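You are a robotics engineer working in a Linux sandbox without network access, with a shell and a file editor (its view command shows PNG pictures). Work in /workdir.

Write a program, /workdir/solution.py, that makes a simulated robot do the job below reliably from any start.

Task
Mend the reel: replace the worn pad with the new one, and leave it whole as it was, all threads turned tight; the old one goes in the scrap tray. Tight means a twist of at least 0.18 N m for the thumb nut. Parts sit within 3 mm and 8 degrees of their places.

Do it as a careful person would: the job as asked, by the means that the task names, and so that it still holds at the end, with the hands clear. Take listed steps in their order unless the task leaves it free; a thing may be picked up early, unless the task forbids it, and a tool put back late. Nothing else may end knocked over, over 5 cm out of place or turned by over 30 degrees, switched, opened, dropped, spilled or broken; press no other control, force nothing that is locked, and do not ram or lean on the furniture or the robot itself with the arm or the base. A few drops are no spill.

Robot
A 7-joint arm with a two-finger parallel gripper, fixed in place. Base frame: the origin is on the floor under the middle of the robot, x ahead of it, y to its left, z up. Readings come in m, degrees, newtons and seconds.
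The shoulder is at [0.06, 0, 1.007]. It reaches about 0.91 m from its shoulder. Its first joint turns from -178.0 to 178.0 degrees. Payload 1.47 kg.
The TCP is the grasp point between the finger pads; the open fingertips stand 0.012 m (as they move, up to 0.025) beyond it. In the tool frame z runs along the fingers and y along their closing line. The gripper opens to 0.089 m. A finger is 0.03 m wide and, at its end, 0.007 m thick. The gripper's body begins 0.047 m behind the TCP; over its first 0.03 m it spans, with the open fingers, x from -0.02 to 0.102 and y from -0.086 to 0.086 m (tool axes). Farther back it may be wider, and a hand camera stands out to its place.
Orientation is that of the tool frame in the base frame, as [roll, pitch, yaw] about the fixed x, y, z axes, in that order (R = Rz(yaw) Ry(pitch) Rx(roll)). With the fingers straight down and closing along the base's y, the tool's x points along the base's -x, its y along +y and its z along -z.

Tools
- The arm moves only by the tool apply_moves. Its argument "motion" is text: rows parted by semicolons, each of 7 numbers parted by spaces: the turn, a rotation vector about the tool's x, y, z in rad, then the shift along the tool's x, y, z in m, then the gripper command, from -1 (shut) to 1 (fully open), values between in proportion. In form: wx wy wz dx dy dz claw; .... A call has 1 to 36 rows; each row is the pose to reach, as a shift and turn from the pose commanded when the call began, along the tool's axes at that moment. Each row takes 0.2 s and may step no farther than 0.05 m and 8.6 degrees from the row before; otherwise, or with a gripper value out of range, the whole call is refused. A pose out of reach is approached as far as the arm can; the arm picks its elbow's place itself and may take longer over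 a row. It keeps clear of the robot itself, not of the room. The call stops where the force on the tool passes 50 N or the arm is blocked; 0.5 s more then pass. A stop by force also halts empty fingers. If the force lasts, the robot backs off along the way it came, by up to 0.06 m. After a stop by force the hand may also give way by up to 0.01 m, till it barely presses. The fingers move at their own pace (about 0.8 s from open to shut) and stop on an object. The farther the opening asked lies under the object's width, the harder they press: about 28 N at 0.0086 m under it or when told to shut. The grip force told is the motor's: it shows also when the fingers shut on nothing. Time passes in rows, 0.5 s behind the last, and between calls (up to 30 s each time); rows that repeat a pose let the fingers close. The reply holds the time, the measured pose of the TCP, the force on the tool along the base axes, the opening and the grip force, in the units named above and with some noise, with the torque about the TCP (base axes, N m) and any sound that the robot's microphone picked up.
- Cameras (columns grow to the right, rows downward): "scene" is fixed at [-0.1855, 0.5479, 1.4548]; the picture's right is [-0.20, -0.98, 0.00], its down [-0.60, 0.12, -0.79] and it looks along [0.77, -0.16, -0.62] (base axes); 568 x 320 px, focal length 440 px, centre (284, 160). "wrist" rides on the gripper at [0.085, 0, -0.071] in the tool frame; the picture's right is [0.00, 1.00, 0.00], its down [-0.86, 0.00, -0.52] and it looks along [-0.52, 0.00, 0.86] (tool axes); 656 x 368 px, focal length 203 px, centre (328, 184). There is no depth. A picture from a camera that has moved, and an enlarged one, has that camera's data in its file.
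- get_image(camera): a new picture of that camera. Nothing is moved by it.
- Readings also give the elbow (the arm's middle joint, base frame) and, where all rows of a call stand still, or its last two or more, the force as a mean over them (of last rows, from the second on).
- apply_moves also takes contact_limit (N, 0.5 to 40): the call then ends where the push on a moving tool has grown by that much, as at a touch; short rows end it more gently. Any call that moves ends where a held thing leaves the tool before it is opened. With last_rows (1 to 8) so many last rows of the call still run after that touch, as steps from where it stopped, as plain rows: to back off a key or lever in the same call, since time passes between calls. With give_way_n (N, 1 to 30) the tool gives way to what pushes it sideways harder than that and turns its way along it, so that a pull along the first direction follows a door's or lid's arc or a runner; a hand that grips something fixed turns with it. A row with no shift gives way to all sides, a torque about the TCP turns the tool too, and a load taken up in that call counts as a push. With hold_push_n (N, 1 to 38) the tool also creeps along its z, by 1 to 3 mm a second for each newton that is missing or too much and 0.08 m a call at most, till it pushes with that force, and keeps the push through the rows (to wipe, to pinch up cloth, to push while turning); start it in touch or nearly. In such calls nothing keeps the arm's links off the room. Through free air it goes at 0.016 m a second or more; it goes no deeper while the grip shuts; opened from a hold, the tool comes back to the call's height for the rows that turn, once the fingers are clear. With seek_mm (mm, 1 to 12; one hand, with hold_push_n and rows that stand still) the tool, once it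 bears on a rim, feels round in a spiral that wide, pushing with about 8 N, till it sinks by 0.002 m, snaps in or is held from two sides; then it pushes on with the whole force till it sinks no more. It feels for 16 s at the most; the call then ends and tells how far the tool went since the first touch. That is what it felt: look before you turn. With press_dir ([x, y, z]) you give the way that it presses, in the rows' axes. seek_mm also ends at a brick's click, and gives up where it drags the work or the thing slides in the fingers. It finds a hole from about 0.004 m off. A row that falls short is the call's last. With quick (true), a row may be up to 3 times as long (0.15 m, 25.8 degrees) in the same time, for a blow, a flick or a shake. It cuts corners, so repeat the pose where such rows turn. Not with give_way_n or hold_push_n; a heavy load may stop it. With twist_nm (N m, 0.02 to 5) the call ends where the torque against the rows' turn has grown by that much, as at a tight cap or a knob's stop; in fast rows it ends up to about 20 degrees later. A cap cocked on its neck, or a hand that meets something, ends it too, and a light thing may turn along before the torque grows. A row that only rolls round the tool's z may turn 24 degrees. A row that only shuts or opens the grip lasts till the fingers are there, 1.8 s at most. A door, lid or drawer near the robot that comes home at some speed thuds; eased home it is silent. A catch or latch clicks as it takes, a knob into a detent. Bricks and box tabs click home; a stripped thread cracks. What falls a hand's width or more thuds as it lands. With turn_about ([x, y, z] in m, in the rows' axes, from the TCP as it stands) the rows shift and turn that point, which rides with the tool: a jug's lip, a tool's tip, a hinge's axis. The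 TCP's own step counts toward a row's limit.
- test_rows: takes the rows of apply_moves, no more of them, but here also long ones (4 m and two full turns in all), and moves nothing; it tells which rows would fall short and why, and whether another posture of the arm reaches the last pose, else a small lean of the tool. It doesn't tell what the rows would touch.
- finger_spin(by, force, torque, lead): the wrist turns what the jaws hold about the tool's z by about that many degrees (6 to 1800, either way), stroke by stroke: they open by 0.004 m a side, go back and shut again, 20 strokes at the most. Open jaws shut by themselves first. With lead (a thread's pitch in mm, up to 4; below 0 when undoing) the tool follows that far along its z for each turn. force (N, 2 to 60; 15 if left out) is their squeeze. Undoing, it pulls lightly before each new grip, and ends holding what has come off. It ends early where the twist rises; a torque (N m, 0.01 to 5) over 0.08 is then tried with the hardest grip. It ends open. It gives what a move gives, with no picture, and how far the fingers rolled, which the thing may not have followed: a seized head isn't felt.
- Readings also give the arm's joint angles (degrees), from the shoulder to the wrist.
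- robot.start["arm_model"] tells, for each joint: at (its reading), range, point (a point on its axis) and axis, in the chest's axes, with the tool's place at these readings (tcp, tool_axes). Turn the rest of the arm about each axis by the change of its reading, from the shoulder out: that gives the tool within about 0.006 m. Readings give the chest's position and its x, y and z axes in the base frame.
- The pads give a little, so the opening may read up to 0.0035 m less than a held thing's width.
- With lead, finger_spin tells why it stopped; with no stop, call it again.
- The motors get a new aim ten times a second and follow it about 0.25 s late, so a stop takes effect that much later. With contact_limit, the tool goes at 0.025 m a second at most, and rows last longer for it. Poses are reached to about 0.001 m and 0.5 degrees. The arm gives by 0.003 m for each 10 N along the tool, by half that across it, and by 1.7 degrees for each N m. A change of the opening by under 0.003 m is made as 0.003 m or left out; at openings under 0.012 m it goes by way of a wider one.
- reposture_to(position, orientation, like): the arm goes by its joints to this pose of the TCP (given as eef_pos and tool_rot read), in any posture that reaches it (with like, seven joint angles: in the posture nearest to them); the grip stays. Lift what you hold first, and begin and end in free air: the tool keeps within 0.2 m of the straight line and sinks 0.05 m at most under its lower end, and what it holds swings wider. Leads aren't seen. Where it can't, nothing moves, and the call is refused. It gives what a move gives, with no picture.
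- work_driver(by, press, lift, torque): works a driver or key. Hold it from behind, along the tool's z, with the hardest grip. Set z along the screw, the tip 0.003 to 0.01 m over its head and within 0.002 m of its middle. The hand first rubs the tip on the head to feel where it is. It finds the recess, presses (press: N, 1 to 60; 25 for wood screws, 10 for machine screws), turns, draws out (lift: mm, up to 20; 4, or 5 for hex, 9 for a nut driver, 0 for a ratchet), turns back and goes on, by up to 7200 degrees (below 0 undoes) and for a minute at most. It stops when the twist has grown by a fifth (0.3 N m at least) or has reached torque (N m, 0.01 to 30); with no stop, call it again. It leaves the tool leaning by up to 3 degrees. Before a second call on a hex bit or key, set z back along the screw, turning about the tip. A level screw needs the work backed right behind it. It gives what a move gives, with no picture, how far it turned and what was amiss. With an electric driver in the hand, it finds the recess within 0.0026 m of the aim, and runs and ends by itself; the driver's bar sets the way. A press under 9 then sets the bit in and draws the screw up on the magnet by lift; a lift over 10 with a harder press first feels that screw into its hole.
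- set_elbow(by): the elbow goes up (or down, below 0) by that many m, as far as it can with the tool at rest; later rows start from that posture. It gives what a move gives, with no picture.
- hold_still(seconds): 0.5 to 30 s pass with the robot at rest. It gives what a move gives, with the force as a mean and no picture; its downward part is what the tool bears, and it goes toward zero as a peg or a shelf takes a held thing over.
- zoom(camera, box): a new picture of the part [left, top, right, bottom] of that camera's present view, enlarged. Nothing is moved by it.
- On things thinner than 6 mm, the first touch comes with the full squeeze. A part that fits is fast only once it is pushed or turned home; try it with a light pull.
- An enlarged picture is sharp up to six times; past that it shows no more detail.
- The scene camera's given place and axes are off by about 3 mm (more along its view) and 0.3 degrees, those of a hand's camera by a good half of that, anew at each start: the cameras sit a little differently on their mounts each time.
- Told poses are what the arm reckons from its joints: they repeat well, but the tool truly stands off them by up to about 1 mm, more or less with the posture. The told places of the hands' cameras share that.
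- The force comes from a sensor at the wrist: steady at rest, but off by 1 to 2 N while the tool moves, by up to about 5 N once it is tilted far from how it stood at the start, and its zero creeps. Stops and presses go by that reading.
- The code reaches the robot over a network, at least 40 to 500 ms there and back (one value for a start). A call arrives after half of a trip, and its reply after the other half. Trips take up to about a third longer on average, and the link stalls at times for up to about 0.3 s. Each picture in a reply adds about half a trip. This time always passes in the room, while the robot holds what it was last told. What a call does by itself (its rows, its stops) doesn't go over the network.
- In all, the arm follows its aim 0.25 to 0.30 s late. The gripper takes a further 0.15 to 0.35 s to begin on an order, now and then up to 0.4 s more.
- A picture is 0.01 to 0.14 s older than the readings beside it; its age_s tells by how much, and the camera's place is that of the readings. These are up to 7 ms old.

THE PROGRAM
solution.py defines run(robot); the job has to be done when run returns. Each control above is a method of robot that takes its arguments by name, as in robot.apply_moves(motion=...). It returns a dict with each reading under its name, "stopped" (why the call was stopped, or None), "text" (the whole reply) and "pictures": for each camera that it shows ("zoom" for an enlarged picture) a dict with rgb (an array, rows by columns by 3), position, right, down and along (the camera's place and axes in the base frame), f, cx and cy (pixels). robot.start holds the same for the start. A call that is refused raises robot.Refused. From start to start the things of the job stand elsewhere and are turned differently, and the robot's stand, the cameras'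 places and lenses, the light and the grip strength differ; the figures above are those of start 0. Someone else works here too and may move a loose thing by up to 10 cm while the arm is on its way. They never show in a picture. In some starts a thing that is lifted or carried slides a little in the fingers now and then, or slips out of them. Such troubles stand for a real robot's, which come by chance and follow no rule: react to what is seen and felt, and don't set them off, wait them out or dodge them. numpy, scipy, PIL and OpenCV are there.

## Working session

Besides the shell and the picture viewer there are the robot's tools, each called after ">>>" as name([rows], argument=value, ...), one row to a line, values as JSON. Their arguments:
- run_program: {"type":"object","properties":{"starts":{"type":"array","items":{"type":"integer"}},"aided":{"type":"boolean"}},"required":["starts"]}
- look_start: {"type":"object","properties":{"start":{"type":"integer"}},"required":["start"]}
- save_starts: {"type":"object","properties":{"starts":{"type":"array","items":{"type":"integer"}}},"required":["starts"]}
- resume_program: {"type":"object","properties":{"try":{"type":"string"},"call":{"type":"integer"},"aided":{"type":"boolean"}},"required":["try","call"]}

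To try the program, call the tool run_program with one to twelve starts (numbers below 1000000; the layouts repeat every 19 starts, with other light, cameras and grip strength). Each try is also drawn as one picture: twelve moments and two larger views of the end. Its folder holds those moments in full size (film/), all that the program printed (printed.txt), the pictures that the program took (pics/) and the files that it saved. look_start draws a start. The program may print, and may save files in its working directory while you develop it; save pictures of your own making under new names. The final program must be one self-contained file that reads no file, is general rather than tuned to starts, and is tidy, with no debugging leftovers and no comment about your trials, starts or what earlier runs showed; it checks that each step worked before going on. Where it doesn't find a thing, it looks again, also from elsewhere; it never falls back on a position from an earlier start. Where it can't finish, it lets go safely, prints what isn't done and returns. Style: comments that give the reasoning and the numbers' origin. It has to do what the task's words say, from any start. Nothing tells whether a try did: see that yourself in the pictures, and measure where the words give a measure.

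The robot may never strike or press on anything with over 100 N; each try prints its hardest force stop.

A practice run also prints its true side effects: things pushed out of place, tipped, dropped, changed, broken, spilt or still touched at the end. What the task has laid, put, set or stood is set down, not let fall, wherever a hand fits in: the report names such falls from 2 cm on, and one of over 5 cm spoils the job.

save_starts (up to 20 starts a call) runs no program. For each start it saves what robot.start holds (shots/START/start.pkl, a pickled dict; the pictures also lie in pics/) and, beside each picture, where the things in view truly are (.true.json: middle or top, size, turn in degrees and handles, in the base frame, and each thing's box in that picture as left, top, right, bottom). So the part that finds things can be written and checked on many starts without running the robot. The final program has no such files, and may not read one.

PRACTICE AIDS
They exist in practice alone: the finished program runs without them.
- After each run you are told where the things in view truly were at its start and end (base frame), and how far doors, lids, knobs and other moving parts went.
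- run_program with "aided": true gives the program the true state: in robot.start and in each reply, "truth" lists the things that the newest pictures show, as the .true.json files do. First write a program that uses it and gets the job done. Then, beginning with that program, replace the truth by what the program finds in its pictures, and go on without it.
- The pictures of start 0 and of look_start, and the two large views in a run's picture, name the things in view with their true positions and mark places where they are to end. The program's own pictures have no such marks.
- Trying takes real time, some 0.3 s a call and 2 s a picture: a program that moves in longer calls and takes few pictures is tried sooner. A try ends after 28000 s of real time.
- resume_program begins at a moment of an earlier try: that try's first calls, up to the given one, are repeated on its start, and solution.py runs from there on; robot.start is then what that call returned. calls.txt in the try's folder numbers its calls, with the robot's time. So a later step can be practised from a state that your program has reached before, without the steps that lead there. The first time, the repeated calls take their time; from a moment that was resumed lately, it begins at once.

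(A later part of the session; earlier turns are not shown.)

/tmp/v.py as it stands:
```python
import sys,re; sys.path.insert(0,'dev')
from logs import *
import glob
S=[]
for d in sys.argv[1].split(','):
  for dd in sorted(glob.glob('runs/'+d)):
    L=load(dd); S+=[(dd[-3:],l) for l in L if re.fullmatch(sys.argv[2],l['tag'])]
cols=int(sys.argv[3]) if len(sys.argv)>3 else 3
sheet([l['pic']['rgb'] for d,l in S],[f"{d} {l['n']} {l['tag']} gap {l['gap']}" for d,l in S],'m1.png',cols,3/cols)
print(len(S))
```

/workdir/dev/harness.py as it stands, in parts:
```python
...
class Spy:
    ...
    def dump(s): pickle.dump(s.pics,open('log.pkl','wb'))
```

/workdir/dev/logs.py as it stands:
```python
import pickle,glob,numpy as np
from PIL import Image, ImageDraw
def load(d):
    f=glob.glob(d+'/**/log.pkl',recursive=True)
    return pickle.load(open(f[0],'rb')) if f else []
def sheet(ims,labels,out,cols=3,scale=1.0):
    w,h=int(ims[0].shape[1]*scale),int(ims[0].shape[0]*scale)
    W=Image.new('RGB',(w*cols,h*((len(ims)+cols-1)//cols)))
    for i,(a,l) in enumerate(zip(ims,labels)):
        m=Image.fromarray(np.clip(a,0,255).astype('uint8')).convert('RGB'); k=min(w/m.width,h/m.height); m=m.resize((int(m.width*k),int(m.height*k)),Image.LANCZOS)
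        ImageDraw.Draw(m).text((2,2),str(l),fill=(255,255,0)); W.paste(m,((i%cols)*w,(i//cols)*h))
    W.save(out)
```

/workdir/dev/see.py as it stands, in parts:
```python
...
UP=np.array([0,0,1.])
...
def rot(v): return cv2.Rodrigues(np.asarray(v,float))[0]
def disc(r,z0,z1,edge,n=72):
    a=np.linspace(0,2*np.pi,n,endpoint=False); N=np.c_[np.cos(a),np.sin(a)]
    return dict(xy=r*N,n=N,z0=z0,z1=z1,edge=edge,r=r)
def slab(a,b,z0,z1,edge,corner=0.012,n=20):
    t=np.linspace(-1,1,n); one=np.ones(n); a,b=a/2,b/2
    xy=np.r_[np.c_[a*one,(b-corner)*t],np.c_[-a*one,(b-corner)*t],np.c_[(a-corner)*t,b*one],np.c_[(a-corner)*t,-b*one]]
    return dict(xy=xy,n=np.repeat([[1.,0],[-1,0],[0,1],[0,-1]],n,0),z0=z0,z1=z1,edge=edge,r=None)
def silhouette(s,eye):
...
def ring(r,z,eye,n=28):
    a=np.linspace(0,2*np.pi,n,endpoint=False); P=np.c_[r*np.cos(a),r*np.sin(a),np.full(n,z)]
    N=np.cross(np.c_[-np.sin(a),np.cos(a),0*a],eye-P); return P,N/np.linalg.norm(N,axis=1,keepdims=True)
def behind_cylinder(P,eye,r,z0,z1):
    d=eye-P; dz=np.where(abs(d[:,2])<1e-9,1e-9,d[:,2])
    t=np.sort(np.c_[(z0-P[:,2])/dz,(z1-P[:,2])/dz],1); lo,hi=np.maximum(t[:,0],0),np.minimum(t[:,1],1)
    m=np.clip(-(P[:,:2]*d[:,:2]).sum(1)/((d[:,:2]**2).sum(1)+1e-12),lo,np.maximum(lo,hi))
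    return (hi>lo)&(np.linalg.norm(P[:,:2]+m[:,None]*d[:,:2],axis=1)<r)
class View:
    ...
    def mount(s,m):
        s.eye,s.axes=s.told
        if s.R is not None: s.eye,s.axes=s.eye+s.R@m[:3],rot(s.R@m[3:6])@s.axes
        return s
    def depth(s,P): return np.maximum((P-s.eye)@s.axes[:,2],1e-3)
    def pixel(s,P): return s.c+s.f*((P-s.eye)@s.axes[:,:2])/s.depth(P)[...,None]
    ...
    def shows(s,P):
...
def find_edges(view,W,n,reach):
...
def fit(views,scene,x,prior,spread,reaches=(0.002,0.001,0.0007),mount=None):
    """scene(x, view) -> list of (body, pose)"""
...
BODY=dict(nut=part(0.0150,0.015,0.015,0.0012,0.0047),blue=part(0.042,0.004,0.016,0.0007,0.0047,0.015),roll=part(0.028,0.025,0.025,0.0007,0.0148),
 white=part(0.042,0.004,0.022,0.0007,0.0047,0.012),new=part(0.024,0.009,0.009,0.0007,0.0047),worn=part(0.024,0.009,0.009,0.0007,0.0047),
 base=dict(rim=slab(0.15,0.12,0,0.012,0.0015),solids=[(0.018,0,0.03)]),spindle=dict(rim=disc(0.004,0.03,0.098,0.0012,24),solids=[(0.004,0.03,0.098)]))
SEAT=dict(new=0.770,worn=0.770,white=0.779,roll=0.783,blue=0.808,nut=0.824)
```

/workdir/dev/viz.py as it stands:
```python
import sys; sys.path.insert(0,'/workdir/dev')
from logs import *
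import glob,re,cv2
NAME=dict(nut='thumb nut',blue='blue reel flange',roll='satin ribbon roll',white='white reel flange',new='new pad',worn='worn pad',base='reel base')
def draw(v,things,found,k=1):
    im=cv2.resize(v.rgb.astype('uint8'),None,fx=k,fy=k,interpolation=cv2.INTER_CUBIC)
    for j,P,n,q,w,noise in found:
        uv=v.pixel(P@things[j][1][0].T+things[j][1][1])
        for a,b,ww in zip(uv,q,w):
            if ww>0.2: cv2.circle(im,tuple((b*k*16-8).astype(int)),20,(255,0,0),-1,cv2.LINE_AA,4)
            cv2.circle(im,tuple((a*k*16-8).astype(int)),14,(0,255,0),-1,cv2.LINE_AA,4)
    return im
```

```bash
cd /workdir; python /tmp/v.py '010_start23' 'start|survey|cal|nut_pre|survey_mid|tray|end' 3; cp m1.png m2.png;  python /tmp/v.py '010_start23' '.*_(blue|roll|white)' 5; python - <<'E'
import sys; sys.path.insert(0,'dev')
from logs import *
L=load('runs/010_start23')
print([(l['tag'],l['n']) for l in L])
print(L[5]['truth'])
E
```

```text
12
48
[('start', 0), ('start', 0), ('survey', 2), ('cal', 4), ('cal', 6), ('cal', 8), ('cal', 10), ('nut_pre', 12), ('lifted_nut', 30), ('carried_nut', 32), ('parked_nut', 36), ('above_blue', 38), ('pre_blue', 40), ('held_blue', 42), ('lifted_blue', 44), ('carried_blue', 46), ('parked_blue', 50), ('above_roll', 52), ('pre_roll', 54), ('held_roll', 56), ('lifted_roll', 58), ('carried_roll', 60), ('parked_roll', 64), ('above_white', 66), ('pre_white', 68), ('held_white', 70), ('lifted_white', 72), ('carried_white', 74), ('parked_white', 78), ('survey_mid', 80), ('survey_mid', 81), ('above_worn', 83), ('pre_worn', 85), ('held_worn', 87), ('lifted_worn', 89), ('tray', 91), ('carried_worn', 93), ('parked_worn', 97), ('above_new', 99), ('low_new', 101), ('pre_new', 103), ('held_new', 105), ('lifted_new', 107), ('spindle_new', 109),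 ('near_new', 110), ('over_new', 112), ('down_new', 114), ('on_new', 117), ('above_white', 119), ('low_white', 121), ('pre_white', 123), ('held_white', 125), ('lifted_white', 127), ('spindle_white', 129), ('near_white', 130), ('over_white', 132), ('down_white', 134), ('on_white', 137), ('above_roll', 139), ('low_roll', 141), ('pre_roll', 143), ('held_roll', 145), ('lifted_roll', 147), ('spindle_roll', 149), ('near_roll', 150), ('over_roll', 152), ('down_roll', 154), ('on_roll', 157), ('above_blue', 159), ('low_blue', 161), ('pre_blue', 163), ('held_blue', 165), ('lifted_blue', 167), ('spindle_blue', 169), ('near_blue', 170), ('over_blue', 172), ('down_blue', 174), ('on_blue', 177), ('above_nut', 179), ('low_nut', 181), ('pre_nut', 183), ('held_nut', 185), ('lifted_nut', 187), ('spindle_nut', 189), ('near_nut', 190), ('over_nut', 192), ('down_nut', 194), ('nut_turn_on', 198), ('nut_turn_on', 203), ('nut_turn_on', 208), ('nut_turn_on', 211), ('nut_turn_on', 214), ('nut_turn_on', 217), ('nut_tight', 226), ('done', 229), ('end', 232)]
{'reel base': {'name': 'reel base', 'centre': [0.298, 0.462, 0.789], 'size': [0.15, 0.12, 0.098], 'yaw': -83.0, 'tilt': 0, 'foot_top_z': [0.74, 0.838], 'n': 8}, 'new pad': {'name': 'new pad', 'centre': [0.502, 0.437, 0.744], 'size': [0.048, 0.048, 0.009], 'yaw': 32.0, 'tilt': 0, 'foot_top_z': [0.74, 0.749], 'n': 8}, 'white reel flange': {'name': 'white reel flange', 'centre': [0.298, 0.462, 0.79], 'size': [0.084, 0.084, 0.022], 'yaw': -83.0, 'tilt': 0, 'foot_top_z': [0.779, 0.801], 'n': 8}, 'satin ribbon roll': {'name': 'satin ribbon roll', 'centre': [0.298, 0.462, 0.795], 'size': [0.056, 0.056, 0.025], 'yaw': -83.0, 'tilt': 0, 'foot_top_z': [0.783, 0.808], 'n': 1}, 'blue reel flange': {'name': 'blue reel flange', 'centre': [0.298, 0.462, 0.816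], 'size': [0.084, 0.084, 0.016], 'yaw': -83.0, 'tilt': 0, 'foot_top_z': [0.808, 0.824], 'n': 8}, 'thumb nut': {'name': 'thumb nut', 'centre': [0.298, 0.462, 0.831], 'size': [0.03, 0.03, 0.015], 'yaw': -83.0, 'tilt': 0, 'foot_top_z': [0.824, 0.839], 'n': 8}, 'green serger cone': {'name': 'green serger cone', 'centre': [0.035, 0.7, 0.787], 'size': [0.055, 0.055, 0.094], 'yaw': -135.0, 'tilt': 0, 'foot_top_z': [0.74, 0.834], 'n': 8}, 'leaflet': {'name': 'leaflet', 'centre': [0.532, 0.717, 0.873], 'size': [0.42, 0.193, 0.265], 'yaw': -35.0, 'tilt': 0, 'foot_top_z': [0.74, 1.005], 'n': 8}, 'scrap tray': {'name': 'scrap tray', 'centre': [0.553, 0.248, 0.75], 'size': [0.12, 0.1, 0.02], 'yaw': -166.0, 'tilt': 0, 'foot_top_z': [0.74, 0.76], 'n': 8}, 'thread mast': {'name': 'thread mast', 'centre': [0.156, 0.82, 0.835], 'size': [0.022, 0.022, 0.179], 'yaw': -135.0, 'tilt': 0, 'foot_top_z': [0.746, 0.925], 'n': 8}, 'mast block': {'name': 'mast block', 'centre': [0.156, 0.82, 0.76], 'size': [0.06, 0.06, 0.04], 'yaw': -45.0, 'tilt': 0, 'foot_top_z': [0.74, 0.78], 'n': 8}}
```

View /workdir/m2.png

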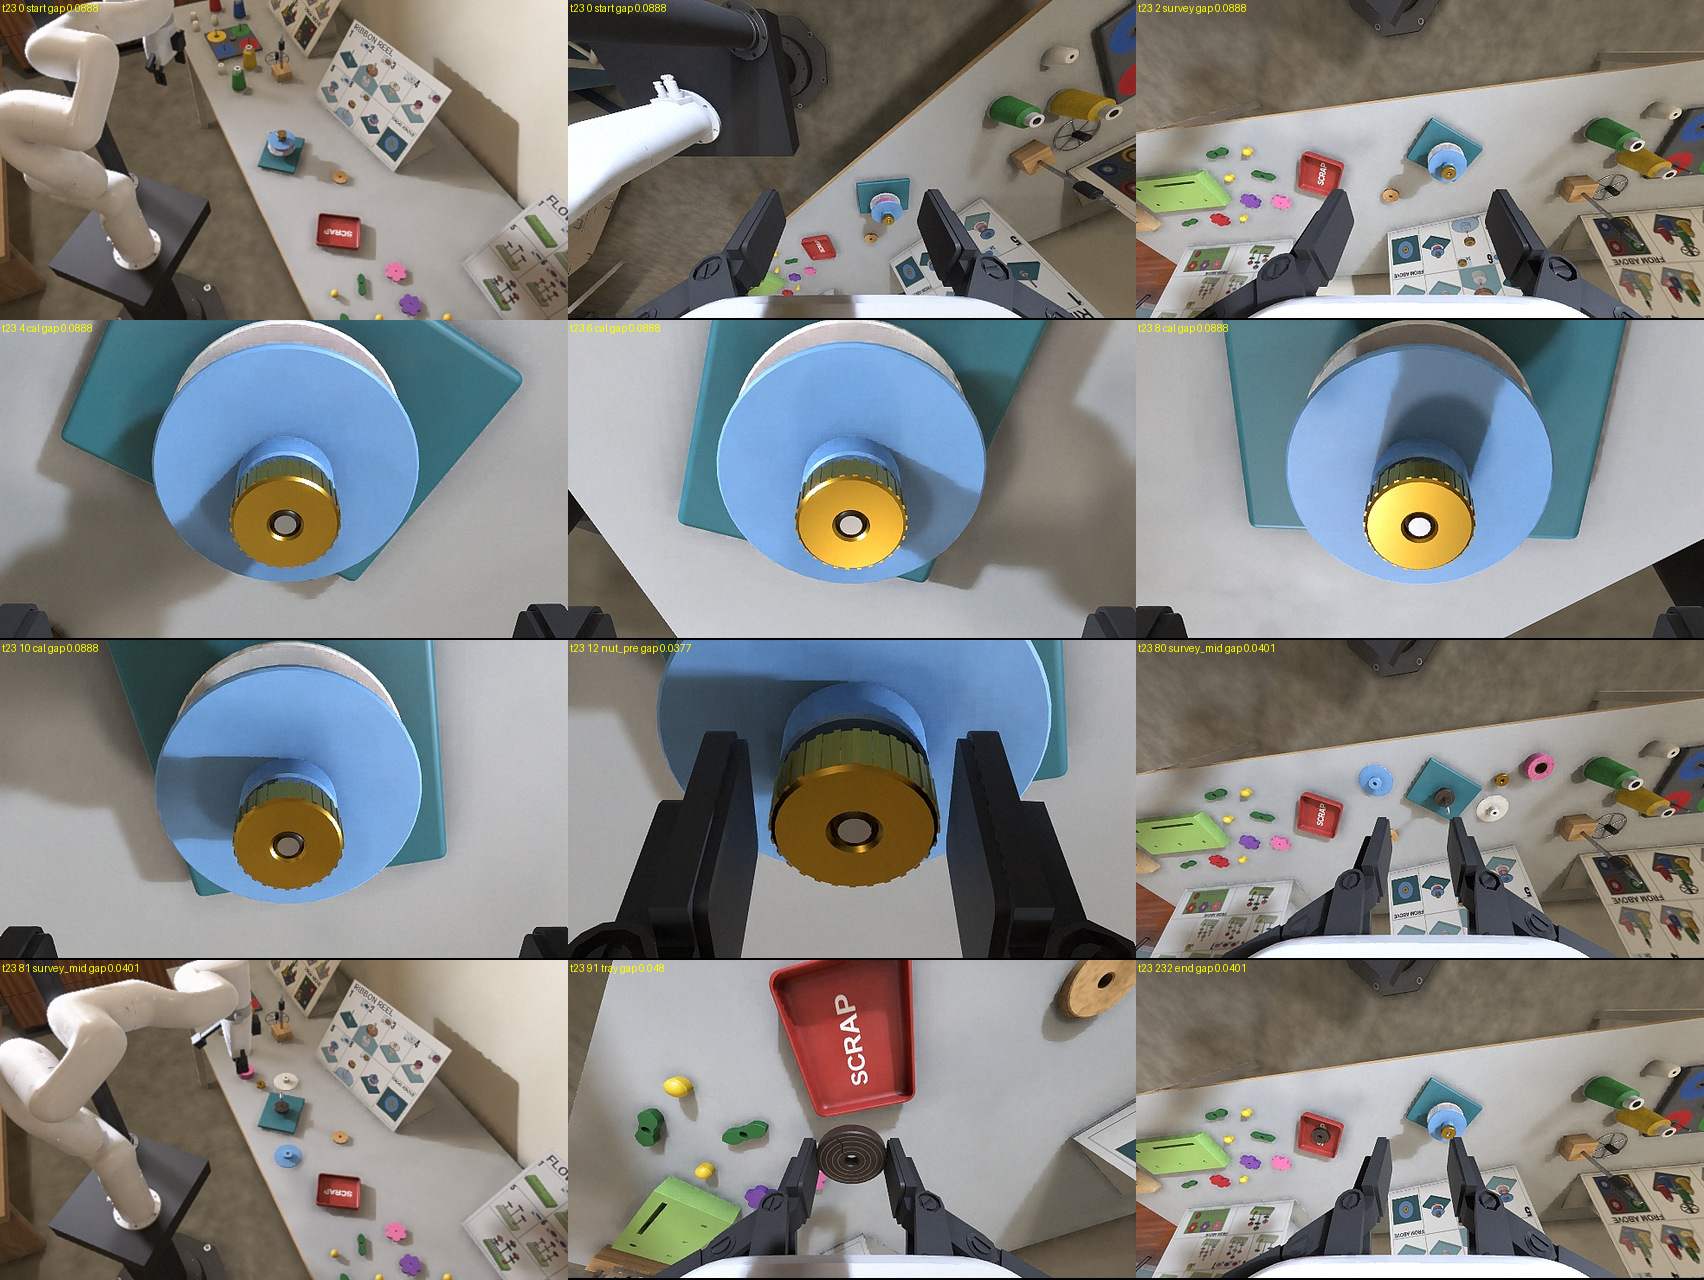

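View /workdir/m1.png

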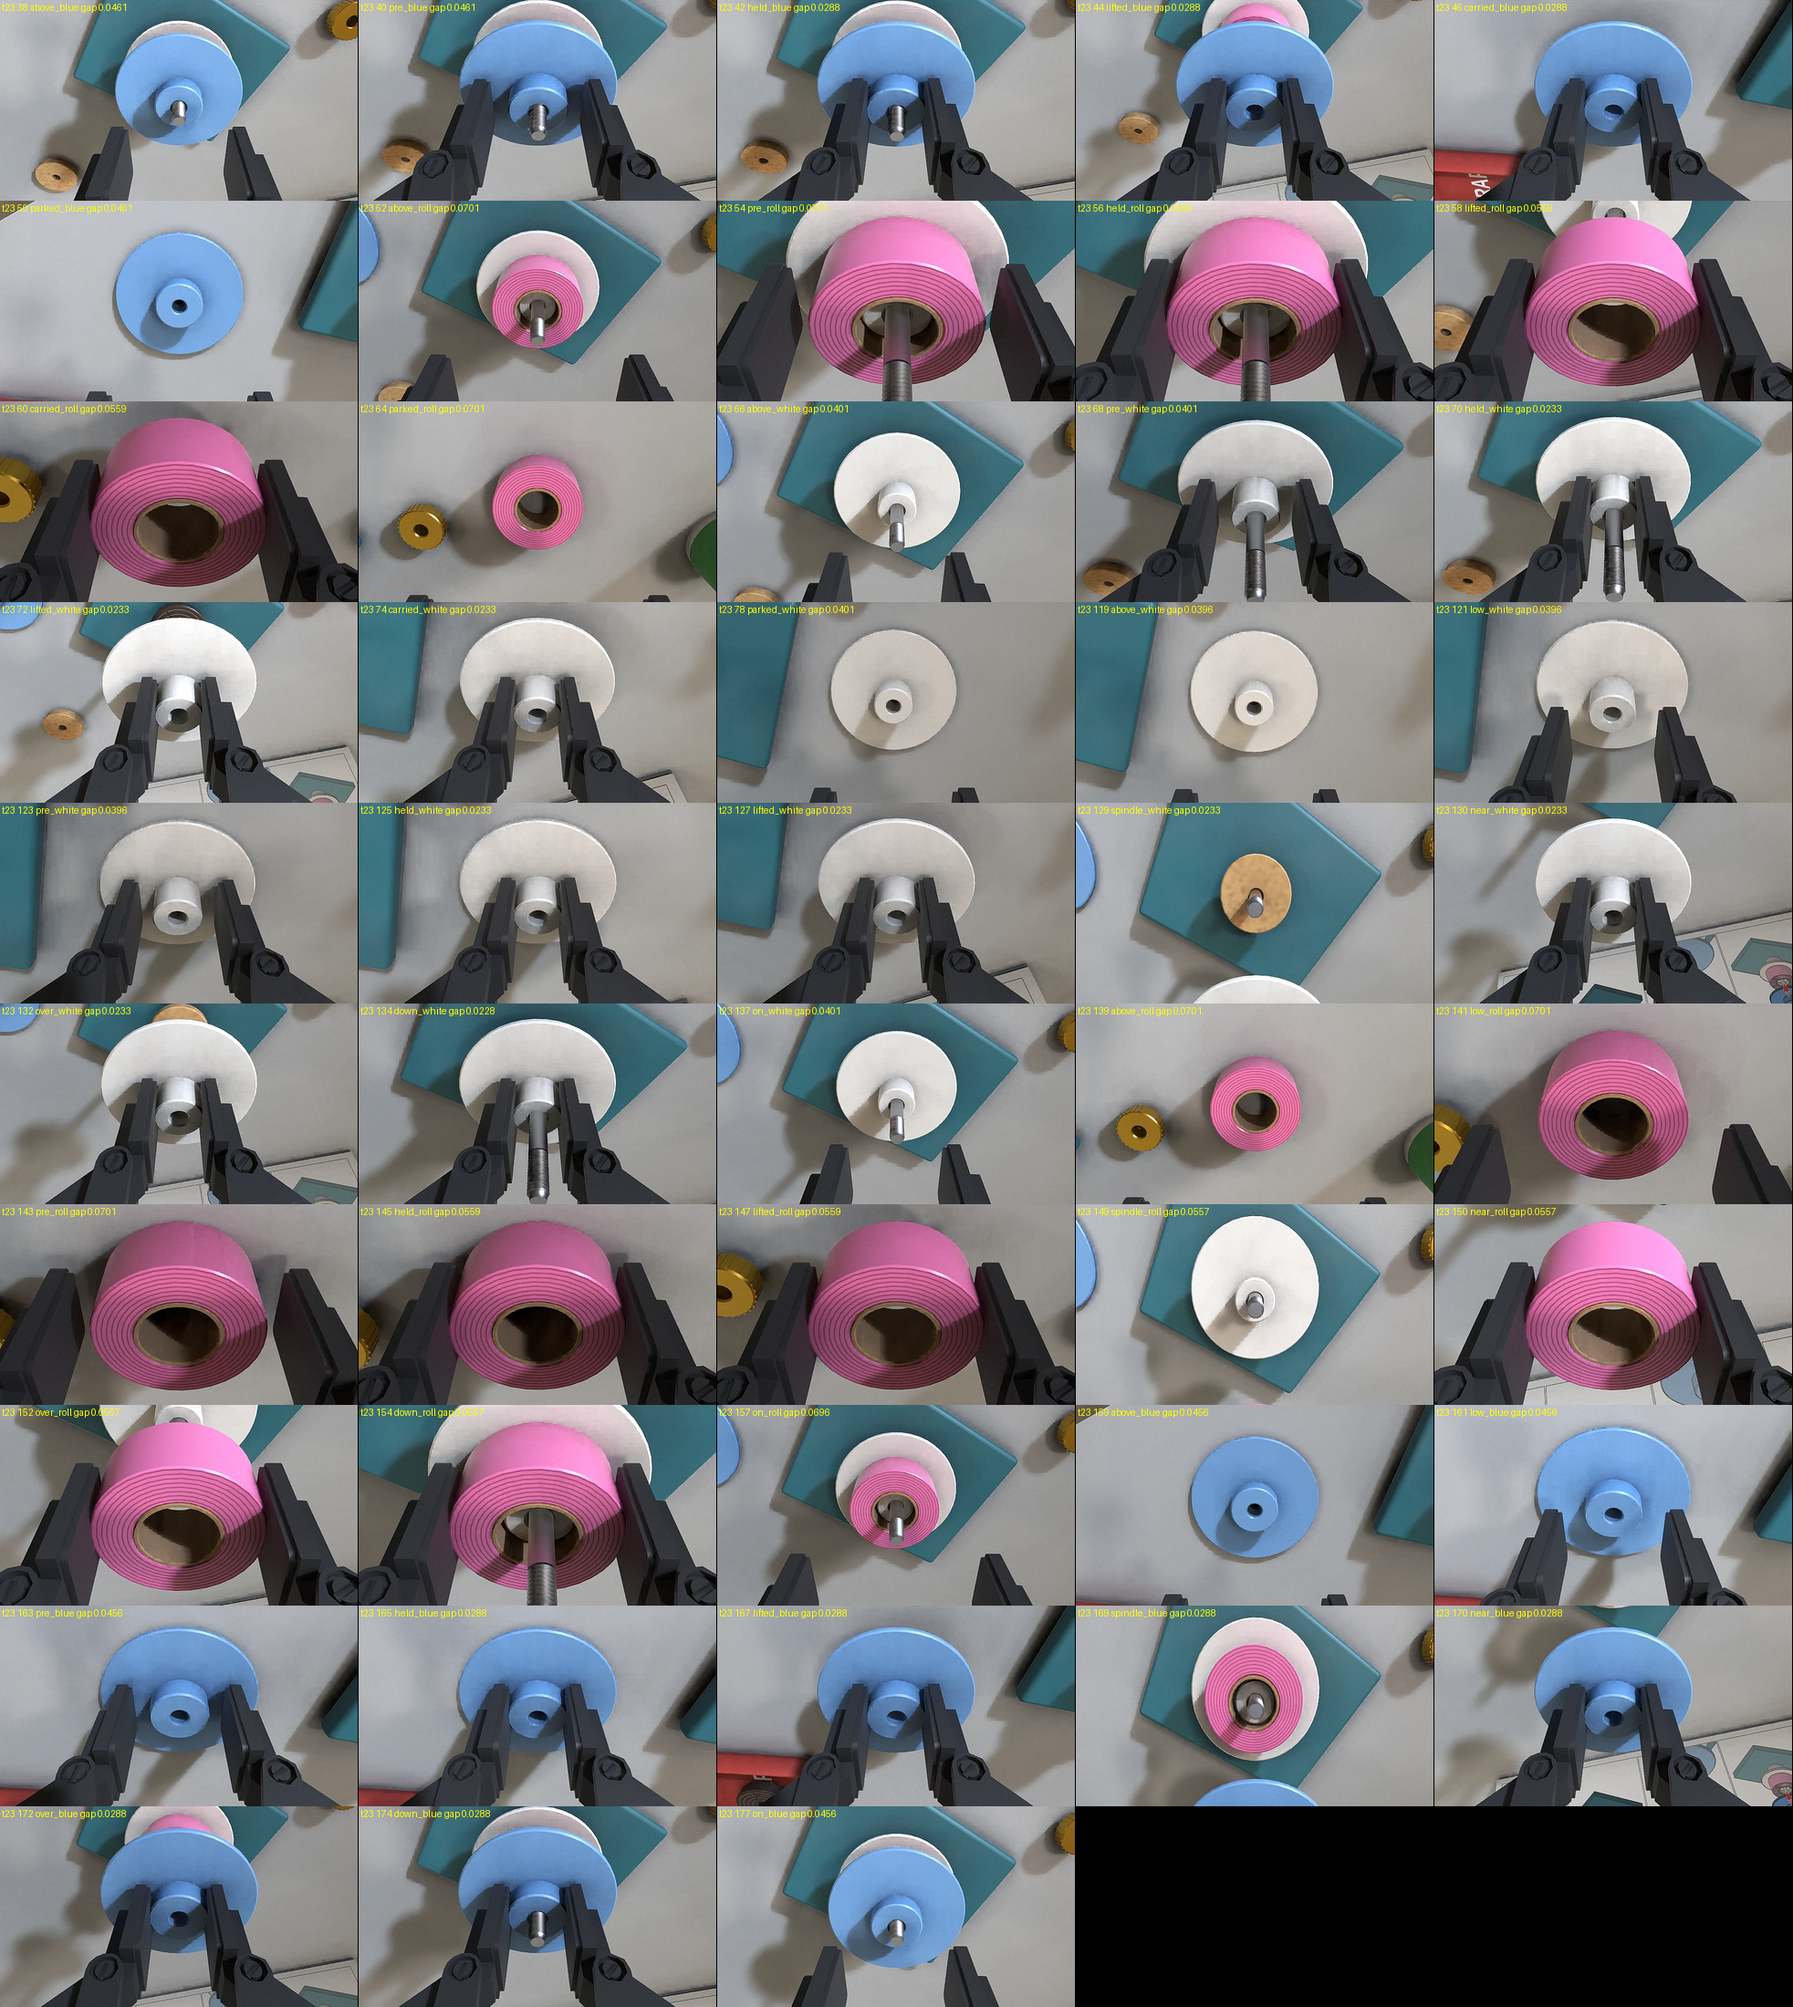

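```bash
cd /workdir; cat > dev/tune.py <<'E'
import sys,time,pickle; sys.path.insert(0,'dev')
from viz import *
from see import *
I=np.eye(3)
def nohole(b): return dict(b,hole=None)
def calib(L):
    C=[l for l in L if l['tag']=='cal']; V=[View(l['pic'],l['p'],l['R'],l['gap']) for l in C]
    T=C[0]['truth']; c=T['thumb nut']['centre']; yaw=np.radians(T['reel base']['yaw'])
    def scene(x,v):
        return [(BODY['base'],(rot([0,0,x[8]]),np.array([x[6],x[7],0.74]))),(nohole(BODY['blue']),(I,np.array([x[6]+x[9],x[7]+x[10],0.808]))),(BODY['nut'],(I,np.array([x[6],x[7],0.824]))),
          (dict(BODY['white'],rim=None),(I,np.array([x[6],x[7],0.779])))]
    x0=[0]*6+[c[0],c[1],yaw,0,0]
    return fit(V,scene,x0,x0,[0.002]*3+[0.004]*3+[0.005,0.005,0.05,0.0004,0.0004],(0.004,0.003,0.0015,0.001,0.0007),mount=lambda x:x[:6])
E
python - <<'E'
import sys; sys.path.insert(0,'dev')
from tune import *
L=load('runs/010_start23')
ims=[];labs=[]
for tag in('cal','low_nut','over_nut','parked_blue','low_white','low_new','pre_roll','above_worn','carried_worn'):
    l=[l for l in L if l['tag']==tag][0]; ims.append(cv2.resize(l['pic']['rgb'],None,fx=1,fy=1)); labs.append(tag)
sheet(ims,labs,'m1.png',3,1)
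E
```

```text
(no output)
```

View /workdir/m1.png

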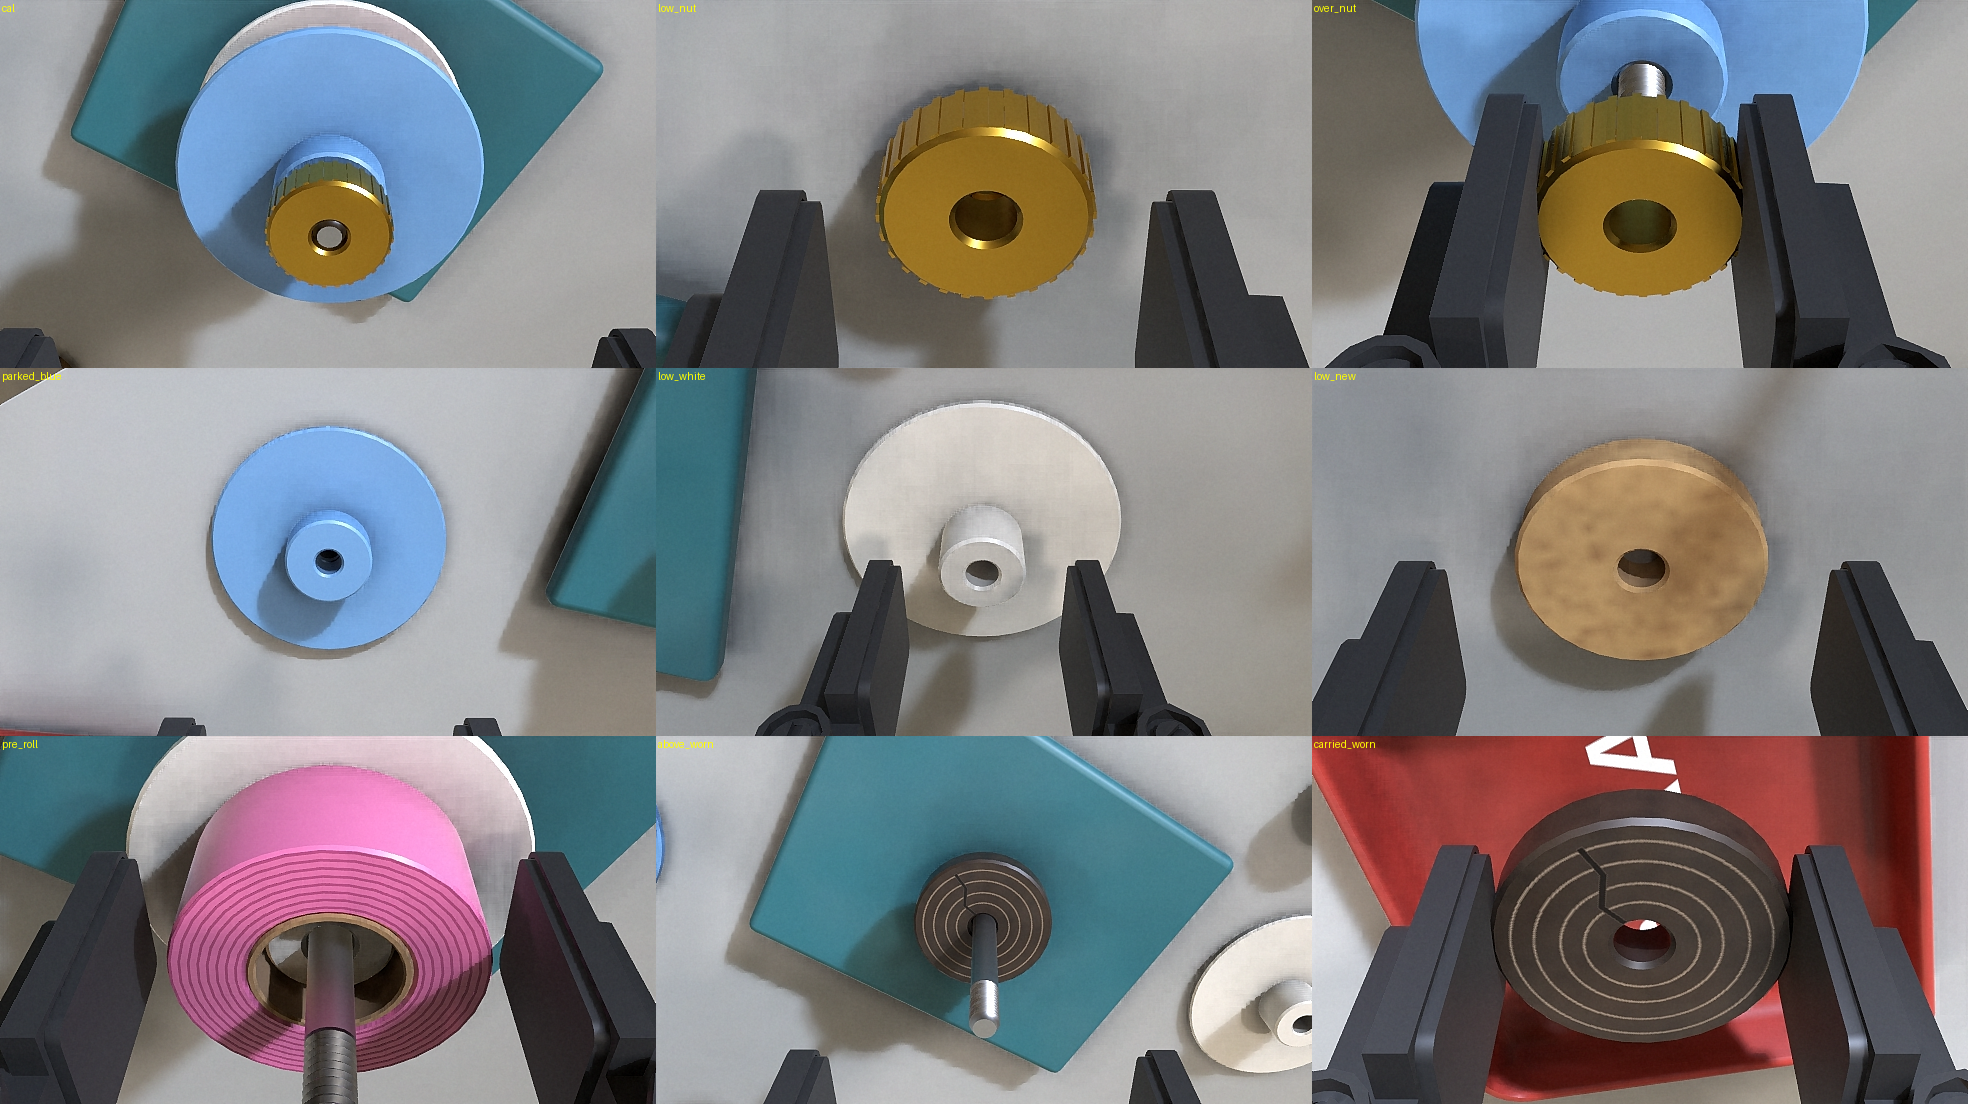

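```bash
cd /workdir; cat > dev/ba.py <<'E'
import sys,time,pickle,re; sys.path.insert(0,'dev')
from tune import *
import see, scipy.sparse as sp, scipy.sparse.linalg as spl
SH={'nut':[0.015,0.015,0.0012,0.0047,0.015],'blue':[0.042,0.004,0.0007,0.0047,0.016],'roll':[0.028,0.025,0.0007,0.0148,0.025],'white':[0.042,0.004,0.0007,0.0047,0.022],
 'new':[0.024,0.009,0.0007,0.0047,0.009],'worn':[0.024,0.009,0.0007,0.0047,0.009],'base':[0.075,0.013,0.0015,0.06,0]}
def body(k,s):
    if k=='base': return dict(BODY[k],rim=slab(2*s[0],2*s[3],0,s[1],s[2]))
    b=dict(BODY[k]); b['rim']=disc(s[0],0,s[1],s[2]); b['hole']=s[3]; b['h']=s[4]; return b
def pts(k,s,eye,nz):
    b=body(k,s); rim=dict(b['rim']); r=rim['r']; rim['r']=None
    P,N=silhouette(rim,eye); d=np.hypot(*eye[:2])
    if r and nz:
        z=np.arange(nz)*0.002+0.002
        for sign in(1,-1):
            a=np.arctan2(eye[1],eye[0])+sign*np.arccos(min(1,r/d)); m=np.tile([np.cos(a),np.sin(a),0],(len(z),1))
            P=np.r_[P,r*m+z[:,None]*UP]; N=np.r_[N,m]
    n0=len(P)
    if k!='base':
        a,b_=ring(s[3],s[4],eye); P=np.r_[P,a]; N=np.r_[N,b_]
    return P,N,n0
ORDER=['worn','white','roll','blue','nut']
obs=[]; X={}; PR={}
def var(key,v,sd):
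    if key not in X: X[key]=np.array(v,float); PR[key]=(np.array(v,float),np.ones(len(v))*np.array(sd,float))
    return key
for k in SH: var(k,SH[k],[0.0003,0.0005,0.0005,0.001,0.0005] if k!='base' else [0.001,0.003,0.002,0.001,1])
for d in sorted(glob.glob('runs/010_*')):
    L=load(d); x,q,_=calib(L); var((d,'m'),np.zeros(6),[0.002]*3+[0.004]*3); X[(d,'m')]=x[:6].copy()
    for l in L:
        m=re.fullmatch('(cal|(above|low|pre|parked|on|spindle)_(nut|blue|roll|white|worn|new))',l['tag'])
        if not m: continue
        T=l['truth']; v=View(l['pic'],l['p'],l['R'],l['gap']); v.mount(x[:6]); things=[]
        bc=np.array(T['reel base']['centre'])
        if l['tag']=='cal': ks=['base','white','blue','nut']; grp='cal'
        else:
            k=m.group(3); t=T[NAME[k]]
            if t['tilt']>0 or (k=='worn' and m.group(2)=='parked'): continue
            if m.group(2)=='spindle': continue
            if t['foot_top_z'][0]<0.76: ks=[k]; grp=('tab',k,tuple(t['centre']))
            else: ks=['base',k]; grp=('st',k,m.group(2)=='on')
        for k in ks:
            t=T[NAME[k]]; z=0.74 if k=='base' or t['foot_top_z'][0]<0.76 else SEAT[k]
            key=var((d,grp,k),[*t['centre'][:2],np.radians(t['yaw']) if k=='base' else 0],[0.01,0.01,0.1])
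            things.append((k,key,z))
        e=var((d,l['n'],'e'),[0,0,0],0.0002)
        obs.append(dict(v=v,d=d,things=things,e=e,tag=l['tag']))
def pose(key,z,X): x=X[key]; return rot([0,0,x[2]]),np.array([x[0],x[1],z])
for it,reach in enumerate((0.003,0.002,0.0012,0.0008,0.0008)):
    for o in obs:
        v=o['v']; v.mount(X[(o['d'],'m')]); v.eye=v.eye+X[o['e']]; o['found']=[]
        TH=[(body(k,X[k]),pose(key,z,X)) for k,key,z in o['things']]
        ks=[k for k,_,_ in o['things']]
        if 'base' in ks:
            top=max(z for _,_,z in o['things']); R,t=TH[0][1]
            TH+=[(BODY['spindle'],(R,t))]+[(BODY[j],(R,t+UP*(SEAT[j]-0.74))) for j in ORDER if SEAT[j]<top and j not in ks]
        for j,(k,key,z) in enumerate(o['things']):
            b,(R,t)=TH[j]; eye=(v.eye-t)@R; nz=int((SH[k][1]-0.003)/0.002)+1 if k in('nut','roll','new','worn') else 0
            P,N,n0=pts(k,X[k],eye,nz); W=P@R.T+t; ok=v.shows(W)
            if b.get('hub'): ok[:n0]&=~behind_cylinder(P[:n0],eye,*b['hub'])
            if z>0.76: ok[n0:]=False
            for jj,(ob,(Ro,to)) in enumerate(TH):
                if jj!=j:
                    for c in ob['solids']: ok&=~behind_cylinder((W-to)@Ro,(v.eye-to)@Ro,c[0]+0.0008,c[1],c[2]+0.0005)
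            n=(N@R.T)@v.axes[:,:2]; n/=np.linalg.norm(n,axis=1,keepdims=True)
            if ok.sum()>3: o['found'].append((k,key,z,nz,ok,n[ok],*find_edges(v,W[ok],n[ok],reach),n0))
        v.blurred={}
    idx={};n=0
    for key in X: idx[key]=n; n+=len(X[key])
    for inner in range(2):
        H=np.zeros((n,n)); g=np.zeros(n); stats={}
        for key in X:
            i=idx[key]+np.arange(len(X[key])); H[i,i]+=1; g[i]+=(X[key]-PR[key][0])/PR[key][1]
        for o in obs:
            v=o['v']
            for k,key,z,nz,ok,nn,q,w,noise,n0 in o['found']:
                def res():
                    v.mount(X[(o['d'],'m')]); v.eye=v.eye+X[o['e']]; R,t=pose(key,z,X); P,_,_=pts(k,X[k],(v.eye-t)@R,nz); W=P[ok]@R.T+t
                    return ((v.pixel(W)-q)*nn).sum(1)*v.depth(W)/v.f/max(noise,reach/4)
                r=res(); J=[];ii=[]
                for kk in (k,key,(o['d'],'m'),o['e']):
                    for a in range(len(X[kk])):
                        h=1e-3*PR[kk][1][a]; X[kk][a]+=h; J.append((res()-r)/1e-3); X[kk][a]-=h; ii.append(idx[kk]+a)
                J=np.array(J).T; ww=0.1*w/(1+r*r); H[np.ix_(ii,ii)]+=J.T@(ww[:,None]*J); g[ii]+=J.T@(ww*r)
                hole=np.flatnonzero(ok)>=n0
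                stats.setdefault(k,[]).append(r[~hole]*max(noise,reach/4)); stats.setdefault(k+'_h',[]).append(r[hole]*max(noise,reach/4))
        dx=-np.linalg.solve(H,g)
        for key in X: X[key]+=PR[key][1]*dx[idx[key]:idx[key]+len(X[key])]
    print(it,{k:round(np.median(abs(np.concatenate(s)))*1e3,3) for k,s in stats.items() if len(np.concatenate(s))},flush=True)
for k in SH: print(k,np.round(X[k]*1e3,2))
for d in sorted(glob.glob('runs/010_*')): print(d[-2:],np.round(X[(d,'m')][:3]*1e3,2),np.round(np.degrees(X[(d,'m')][3:]),2))
print(np.std([X[o['e']] for o in obs],0)*1e3)
pickle.dump(X,open('dev/ba.pkl','wb'))
E
time python dev/ba.py
```

```text
0 {'base': np.float64(0.09), 'white': np.float64(0.149), 'white_h': np.float64(0.199), 'blue': np.float64(0.12), 'blue_h': np.float64(0.167), 'nut': np.float64(0.284), 'nut_h': np.float64(0.364), 'roll': np.float64(0.14), 'roll_h': np.float64(0.64), 'worn': np.float64(0.12), 'new': np.float64(0.159), 'new_h': np.float64(0.168)}
1 {'base': np.float64(0.079), 'white': np.float64(0.125), 'white_h': np.float64(0.177), 'blue': np.float64(0.088), 'blue_h': np.float64(0.137), 'nut': np.float64(0.225), 'nut_h': np.float64(0.31), 'roll': np.float64(0.103), 'roll_h': np.float64(0.348), 'worn': np.float64(0.085), 'new': np.float64(0.142), 'new_h': np.float64(0.137)}
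2 {'base': np.float64(0.07), 'white': np.float64(0.108), 'white_h': np.float64(0.116), 'blue': np.float64(0.074), 'blue_h': np.float64(0.102), 'nut': np.float64(0.175), 'nut_h': np.float64(0.14), 'roll': np.float64(0.083), 'roll_h': np.float64(0.194), 'worn': np.float64(0.079), 'new': np.float64(0.12), 'new_h': np.float64(0.118)}
3 {'base': np.float64(0.062), 'white': np.float64(0.094), 'white_h': np.float64(0.091), 'blue': np.float64(0.068), 'blue_h': np.float64(0.091), 'nut': np.float64(0.153), 'nut_h': np.float64(0.106), 'roll': np.float64(0.069), 'roll_h': np.float64(0.067), 'worn': np.float64(0.074), 'new': np.float64(0.099), 'new_h': np.float64(0.093)}
4 {'base': np.float64(0.061), 'white': np.float64(0.09), 'white_h': np.float64(0.085), 'blue': np.float64(0.069), 'blue_h': np.float64(0.088), 'nut': np.float64(0.144), 'nut_h': np.float64(0.105), 'roll': np.float64(0.065), 'roll_h': np.float64(0.067), 'worn': np.float64(0.072), 'new': np.float64(0.094), 'new_h': np.float64(0.089)}
nut [15.16 16.73  4.93  4.26 13.27]
blue [42.07  2.91  0.59  4.32 14.78]
roll [28.06 24.71  0.9  14.48 24.2 ]
white [42.17  3.2   0.61  4.34 20.91]
new [23.97  9.19  0.95  4.39  8.15]
worn [23.77  8.79  0.87  4.7   9.  ]
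base [74.73 14.38  3.71 59.58  0.  ]
21 [ 1.03  0.54 -0.06] [-0.1  -0.07  0.02]
23 [-0.03  0.23  0.82] [-0.04 -0.03 -0.  ]
26 [ 2.22 -0.15 -0.29] [ 0.11 -0.05  0.  ]
27 [-0.12  0.23  1.17] [-0.19 -0.08 -0.01]
28 [2.08 1.49 0.87] [-0.04 -0.06 -0.04]
29 [ 0.58 -0.18  0.57] [-0.05  0.25  0.03]
33 [-0.35 -1.05 -2.54] [-0.16  0.13  0.01]
35 [-0.37  0.76  1.21] [ 0.17 -0.24  0.01]
38 [ 0.98  0.73 -0.68] [ 0.22  0.1  -0.01]
39 [-2.49 -1.07  2.77] [-0.15 -0.02  0.03]
50 [ 0.09 -0.26  1.92] [ 0.14 -0.07  0.  ]
55 [ 1.61  1.37 -0.41] [ 0.11 -0.05 -0.03]
[0.064148   0.06714103 0.05414799]
real	0m42.705s
user	0m37.306s
sys	0m2.632s
```

```bash
cd /workdir; python - <<'E'
s=open('dev/ba.py').read()
s=s.replace("def body(k,s):","SH={'nut':[0.015,0.0138,0.0003,0.0043,0.0138,0.0012],'blue':[0.042,0.003,0.0006,0.0043,0.015,0],'roll':[0.028,0.025,0.0009,0.0145,0.0245,0],'white':[0.042,0.003,0.0006,0.0043,0.021,0],'new':[0.024,0.009,0.0009,0.0044,0.008,0],'worn':[0.024,0.009,0.0009,0.0044,0.008,0],'base':[0.075,0.014,0.003,0.06,0,0]}\ndef body(k,s):")
s=s.replace("2*s[3],0,s[1]","2*s[3],s[5],s[1]").replace("disc(s[0],0,s[1],s[2])","disc(s[0],s[5],s[1],s[2])")
s=s.replace("[0.0003,0.0005,0.0005,0.001,0.0005]","[0.0003,0.0005,0.0001,0.001,0.0005,0.0003]").replace("[0.001,0.003,0.002,0.001,1]","[0.0001,0.003,0.002,0.0001,1,0.001]")
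open('dev/ba.py','w').write(s)
E
time python dev/ba.py | tail -21
```

```text
4 {'base': np.float64(0.057), 'white': np.float64(0.096), 'white_h': np.float64(0.092), 'blue': np.float64(0.069), 'blue_h': np.float64(0.088), 'nut': np.float64(0.145), 'nut_h': np.float64(0.109), 'roll': np.float64(0.065), 'roll_h': np.float64(0.296), 'worn': np.float64(0.071), 'new': np.float64(0.091), 'new_h': np.float64(0.086)}
nut [15.06 13.48  0.49  4.26 13.1   3.22]
blue [42.1   2.63  0.57  4.32 14.52 -0.25]
roll [28.16 23.89  0.91 13.52 25.63 -0.61]
white [42.21  2.91  0.6   4.34 20.63 -0.25]
new [23.97  8.98  0.9   4.38  7.94 -0.09]
worn [2.375e+01 8.820e+00 9.000e-01 4.400e+00 8.000e+00 2.000e-02]
base [74.91 14.71  4.96 59.82  0.    2.23]
21 [1.09 0.51 0.15] [-0.1  -0.08 -0.  ]
23 [0.04 0.25 0.98] [-0.03 -0.03  0.  ]
26 [ 2.24 -0.15 -0.11] [ 0.11 -0.04 -0.  ]
27 [-0.1   0.24  1.37] [-0.18 -0.07 -0.01]
28 [2.19 1.54 0.97] [-0.02 -0.07 -0.04]
29 [ 0.62 -0.19  0.77] [-0.05  0.26  0.03]
33 [-0.34 -1.03 -2.35] [-0.16  0.14  0.02]
35 [-0.34  0.75  1.38] [ 0.16 -0.23  0.01]
38 [ 0.96  0.7  -0.49] [ 0.21  0.12 -0.02]
39 [-2.37 -1.07  2.87] [-0.15 -0.04  0.02]
50 [ 0.18 -0.26  2.05] [ 0.14 -0.07  0.  ]
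55 [ 1.7   1.39 -0.31] [ 0.11 -0.06 -0.02]
[0.06421326 0.06583286 0.05422632]
real	0m42.257s
user	0m38.157s
sys	0m2.007s
```

```bash
cd /workdir; python - <<'E'
import json,glob,numpy as np
for s in range(19):
    T={}
    for f in glob.glob(f'shots/{s}/**/*.true.json',recursive=True):
        j=json.load(open(f)); j=j['things'] if isinstance(j,dict) and 'things' in j else j
        for t in j:
            if 'centre' in t: T[t['name']]=np.array(t['centre'])
    r=lambda k: '%.3f/%3.0f'%(np.hypot(T[k][0]-0.06,T[k][1]),np.degrees(np.arctan2(T[k][1],T[k][0]-0.06))) if k in T else '   ---   '
    d=lambda a,b:'%.3f'%np.linalg.norm((T[a]-T[b])[:2]) if a in T and b in T else '---'
    print(s,'reel',r('reel base'),'pad',r('new pad'),'tray',r('scrap tray'),d('reel base','new pad'),d('reel base','scrap tray'),d('new pad','scrap tray'))
E
grep -h "INHAND" runs/010_*/*/log.txt runs/010_*/log.txt 2>/dev/null | awk '{print}' | python -c "
import sys,re
for l in sys.stdin:
    v=[float(x) for x in re.search(r'\[(.*)\]',l).group(1).split()]
    if abs(v[2])>2.2: print(l.strip())
" | head -50; ls runs/010_start23
```

```text
0 reel 0.678/ 56 pad 0.659/ 42 tray 0.622/ 29 0.164 0.301 0.142
1 reel 0.621/ 56 pad 0.493/ 34 tray    ---    0.252 --- ---
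2 reel 0.653/ 55 pad 0.582/ 72 tray 0.477/ 36 0.194 0.251 0.337
3 reel 0.528/ 58 pad 0.481/ 43 tray    ---    0.145 --- ---
4 reel 0.520/ 63 pad 0.622/ 45 tray    ---    0.206 --- ---
5 reel 0.648/ 65 pad 0.675/ 45 tray 0.522/ 32 0.242 0.353 0.197
6 reel 0.549/ 49 pad 0.521/ 20 tray    ---    0.272 --- ---
7 reel 0.578/ 79 pad 0.558/ 55 tray 0.475/ 37 0.236 0.386 0.179
8 reel 0.609/ 62 pad 0.504/ 46 tray 0.571/ 31 0.188 0.326 0.162
9 reel 0.457/ 67 pad 0.423/ 15 tray 0.508/ 35 0.392 0.270 0.187
10 reel 0.570/ 65 pad 0.490/ 37 tray 0.636/ 44 0.270 0.237 0.159
11 reel 0.683/ 47 pad 0.463/ 24 tray 0.657/ 30 0.317 0.201 0.203
12 reel 0.408/ 46 pad 0.352/ 23 tray    ---    0.163 --- ---
13 reel 0.673/ 48 pad 0.646/ 20 tray    ---    0.330 --- ---
14 reel 0.502/ 70 pad 0.463/ 54 tray 0.520/ 36 0.144 0.304 0.164
15 reel 0.546/ 64 pad 0.395/ 39 tray    ---    0.254 --- ---
16 reel 0.473/ 76 pad 0.419/ 55 tray    ---    0.168 --- ---
17 reel 0.693/ 59 pad 0.508/ 56 tray    ---    0.187 --- ---
18 reel 0.554/ 49 pad 0.489/ 29 tray 0.642/ 32 0.191 0.199 0.155
INHAND worn carried [ 0.1 -1.2  2.4] 0 93
INHAND roll over [-0.2  0.1  6.1] 0 159
INHAND roll down [ 0.  -0.5  5.2] 0 161
INHAND roll seek [-0.4 -0.2  5.2] 1 163
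INHAND blue near [0.1 0.2 2.9] 0 184
INHAND blue over [0.1 0.1 2.9] 0 186
INHAND blue down [0.2 0.2 2.4] 0 188
INHAND blue seek [ 0.6 -0.2  2.3] 0 190
INHAND nut lifted [-1.6  0.2  6.2] 1 204
INHAND nut near [-1.8  0.1  6.5] 1 207
INHAND nut over [-1.3  0.2  6.4] 2 209
INHAND nut down [-1.5 -0.5  5.8] 0 211
calls.txt
film
film.png
log.pkl
log.txt
pics
printed.txt
solution.py
```

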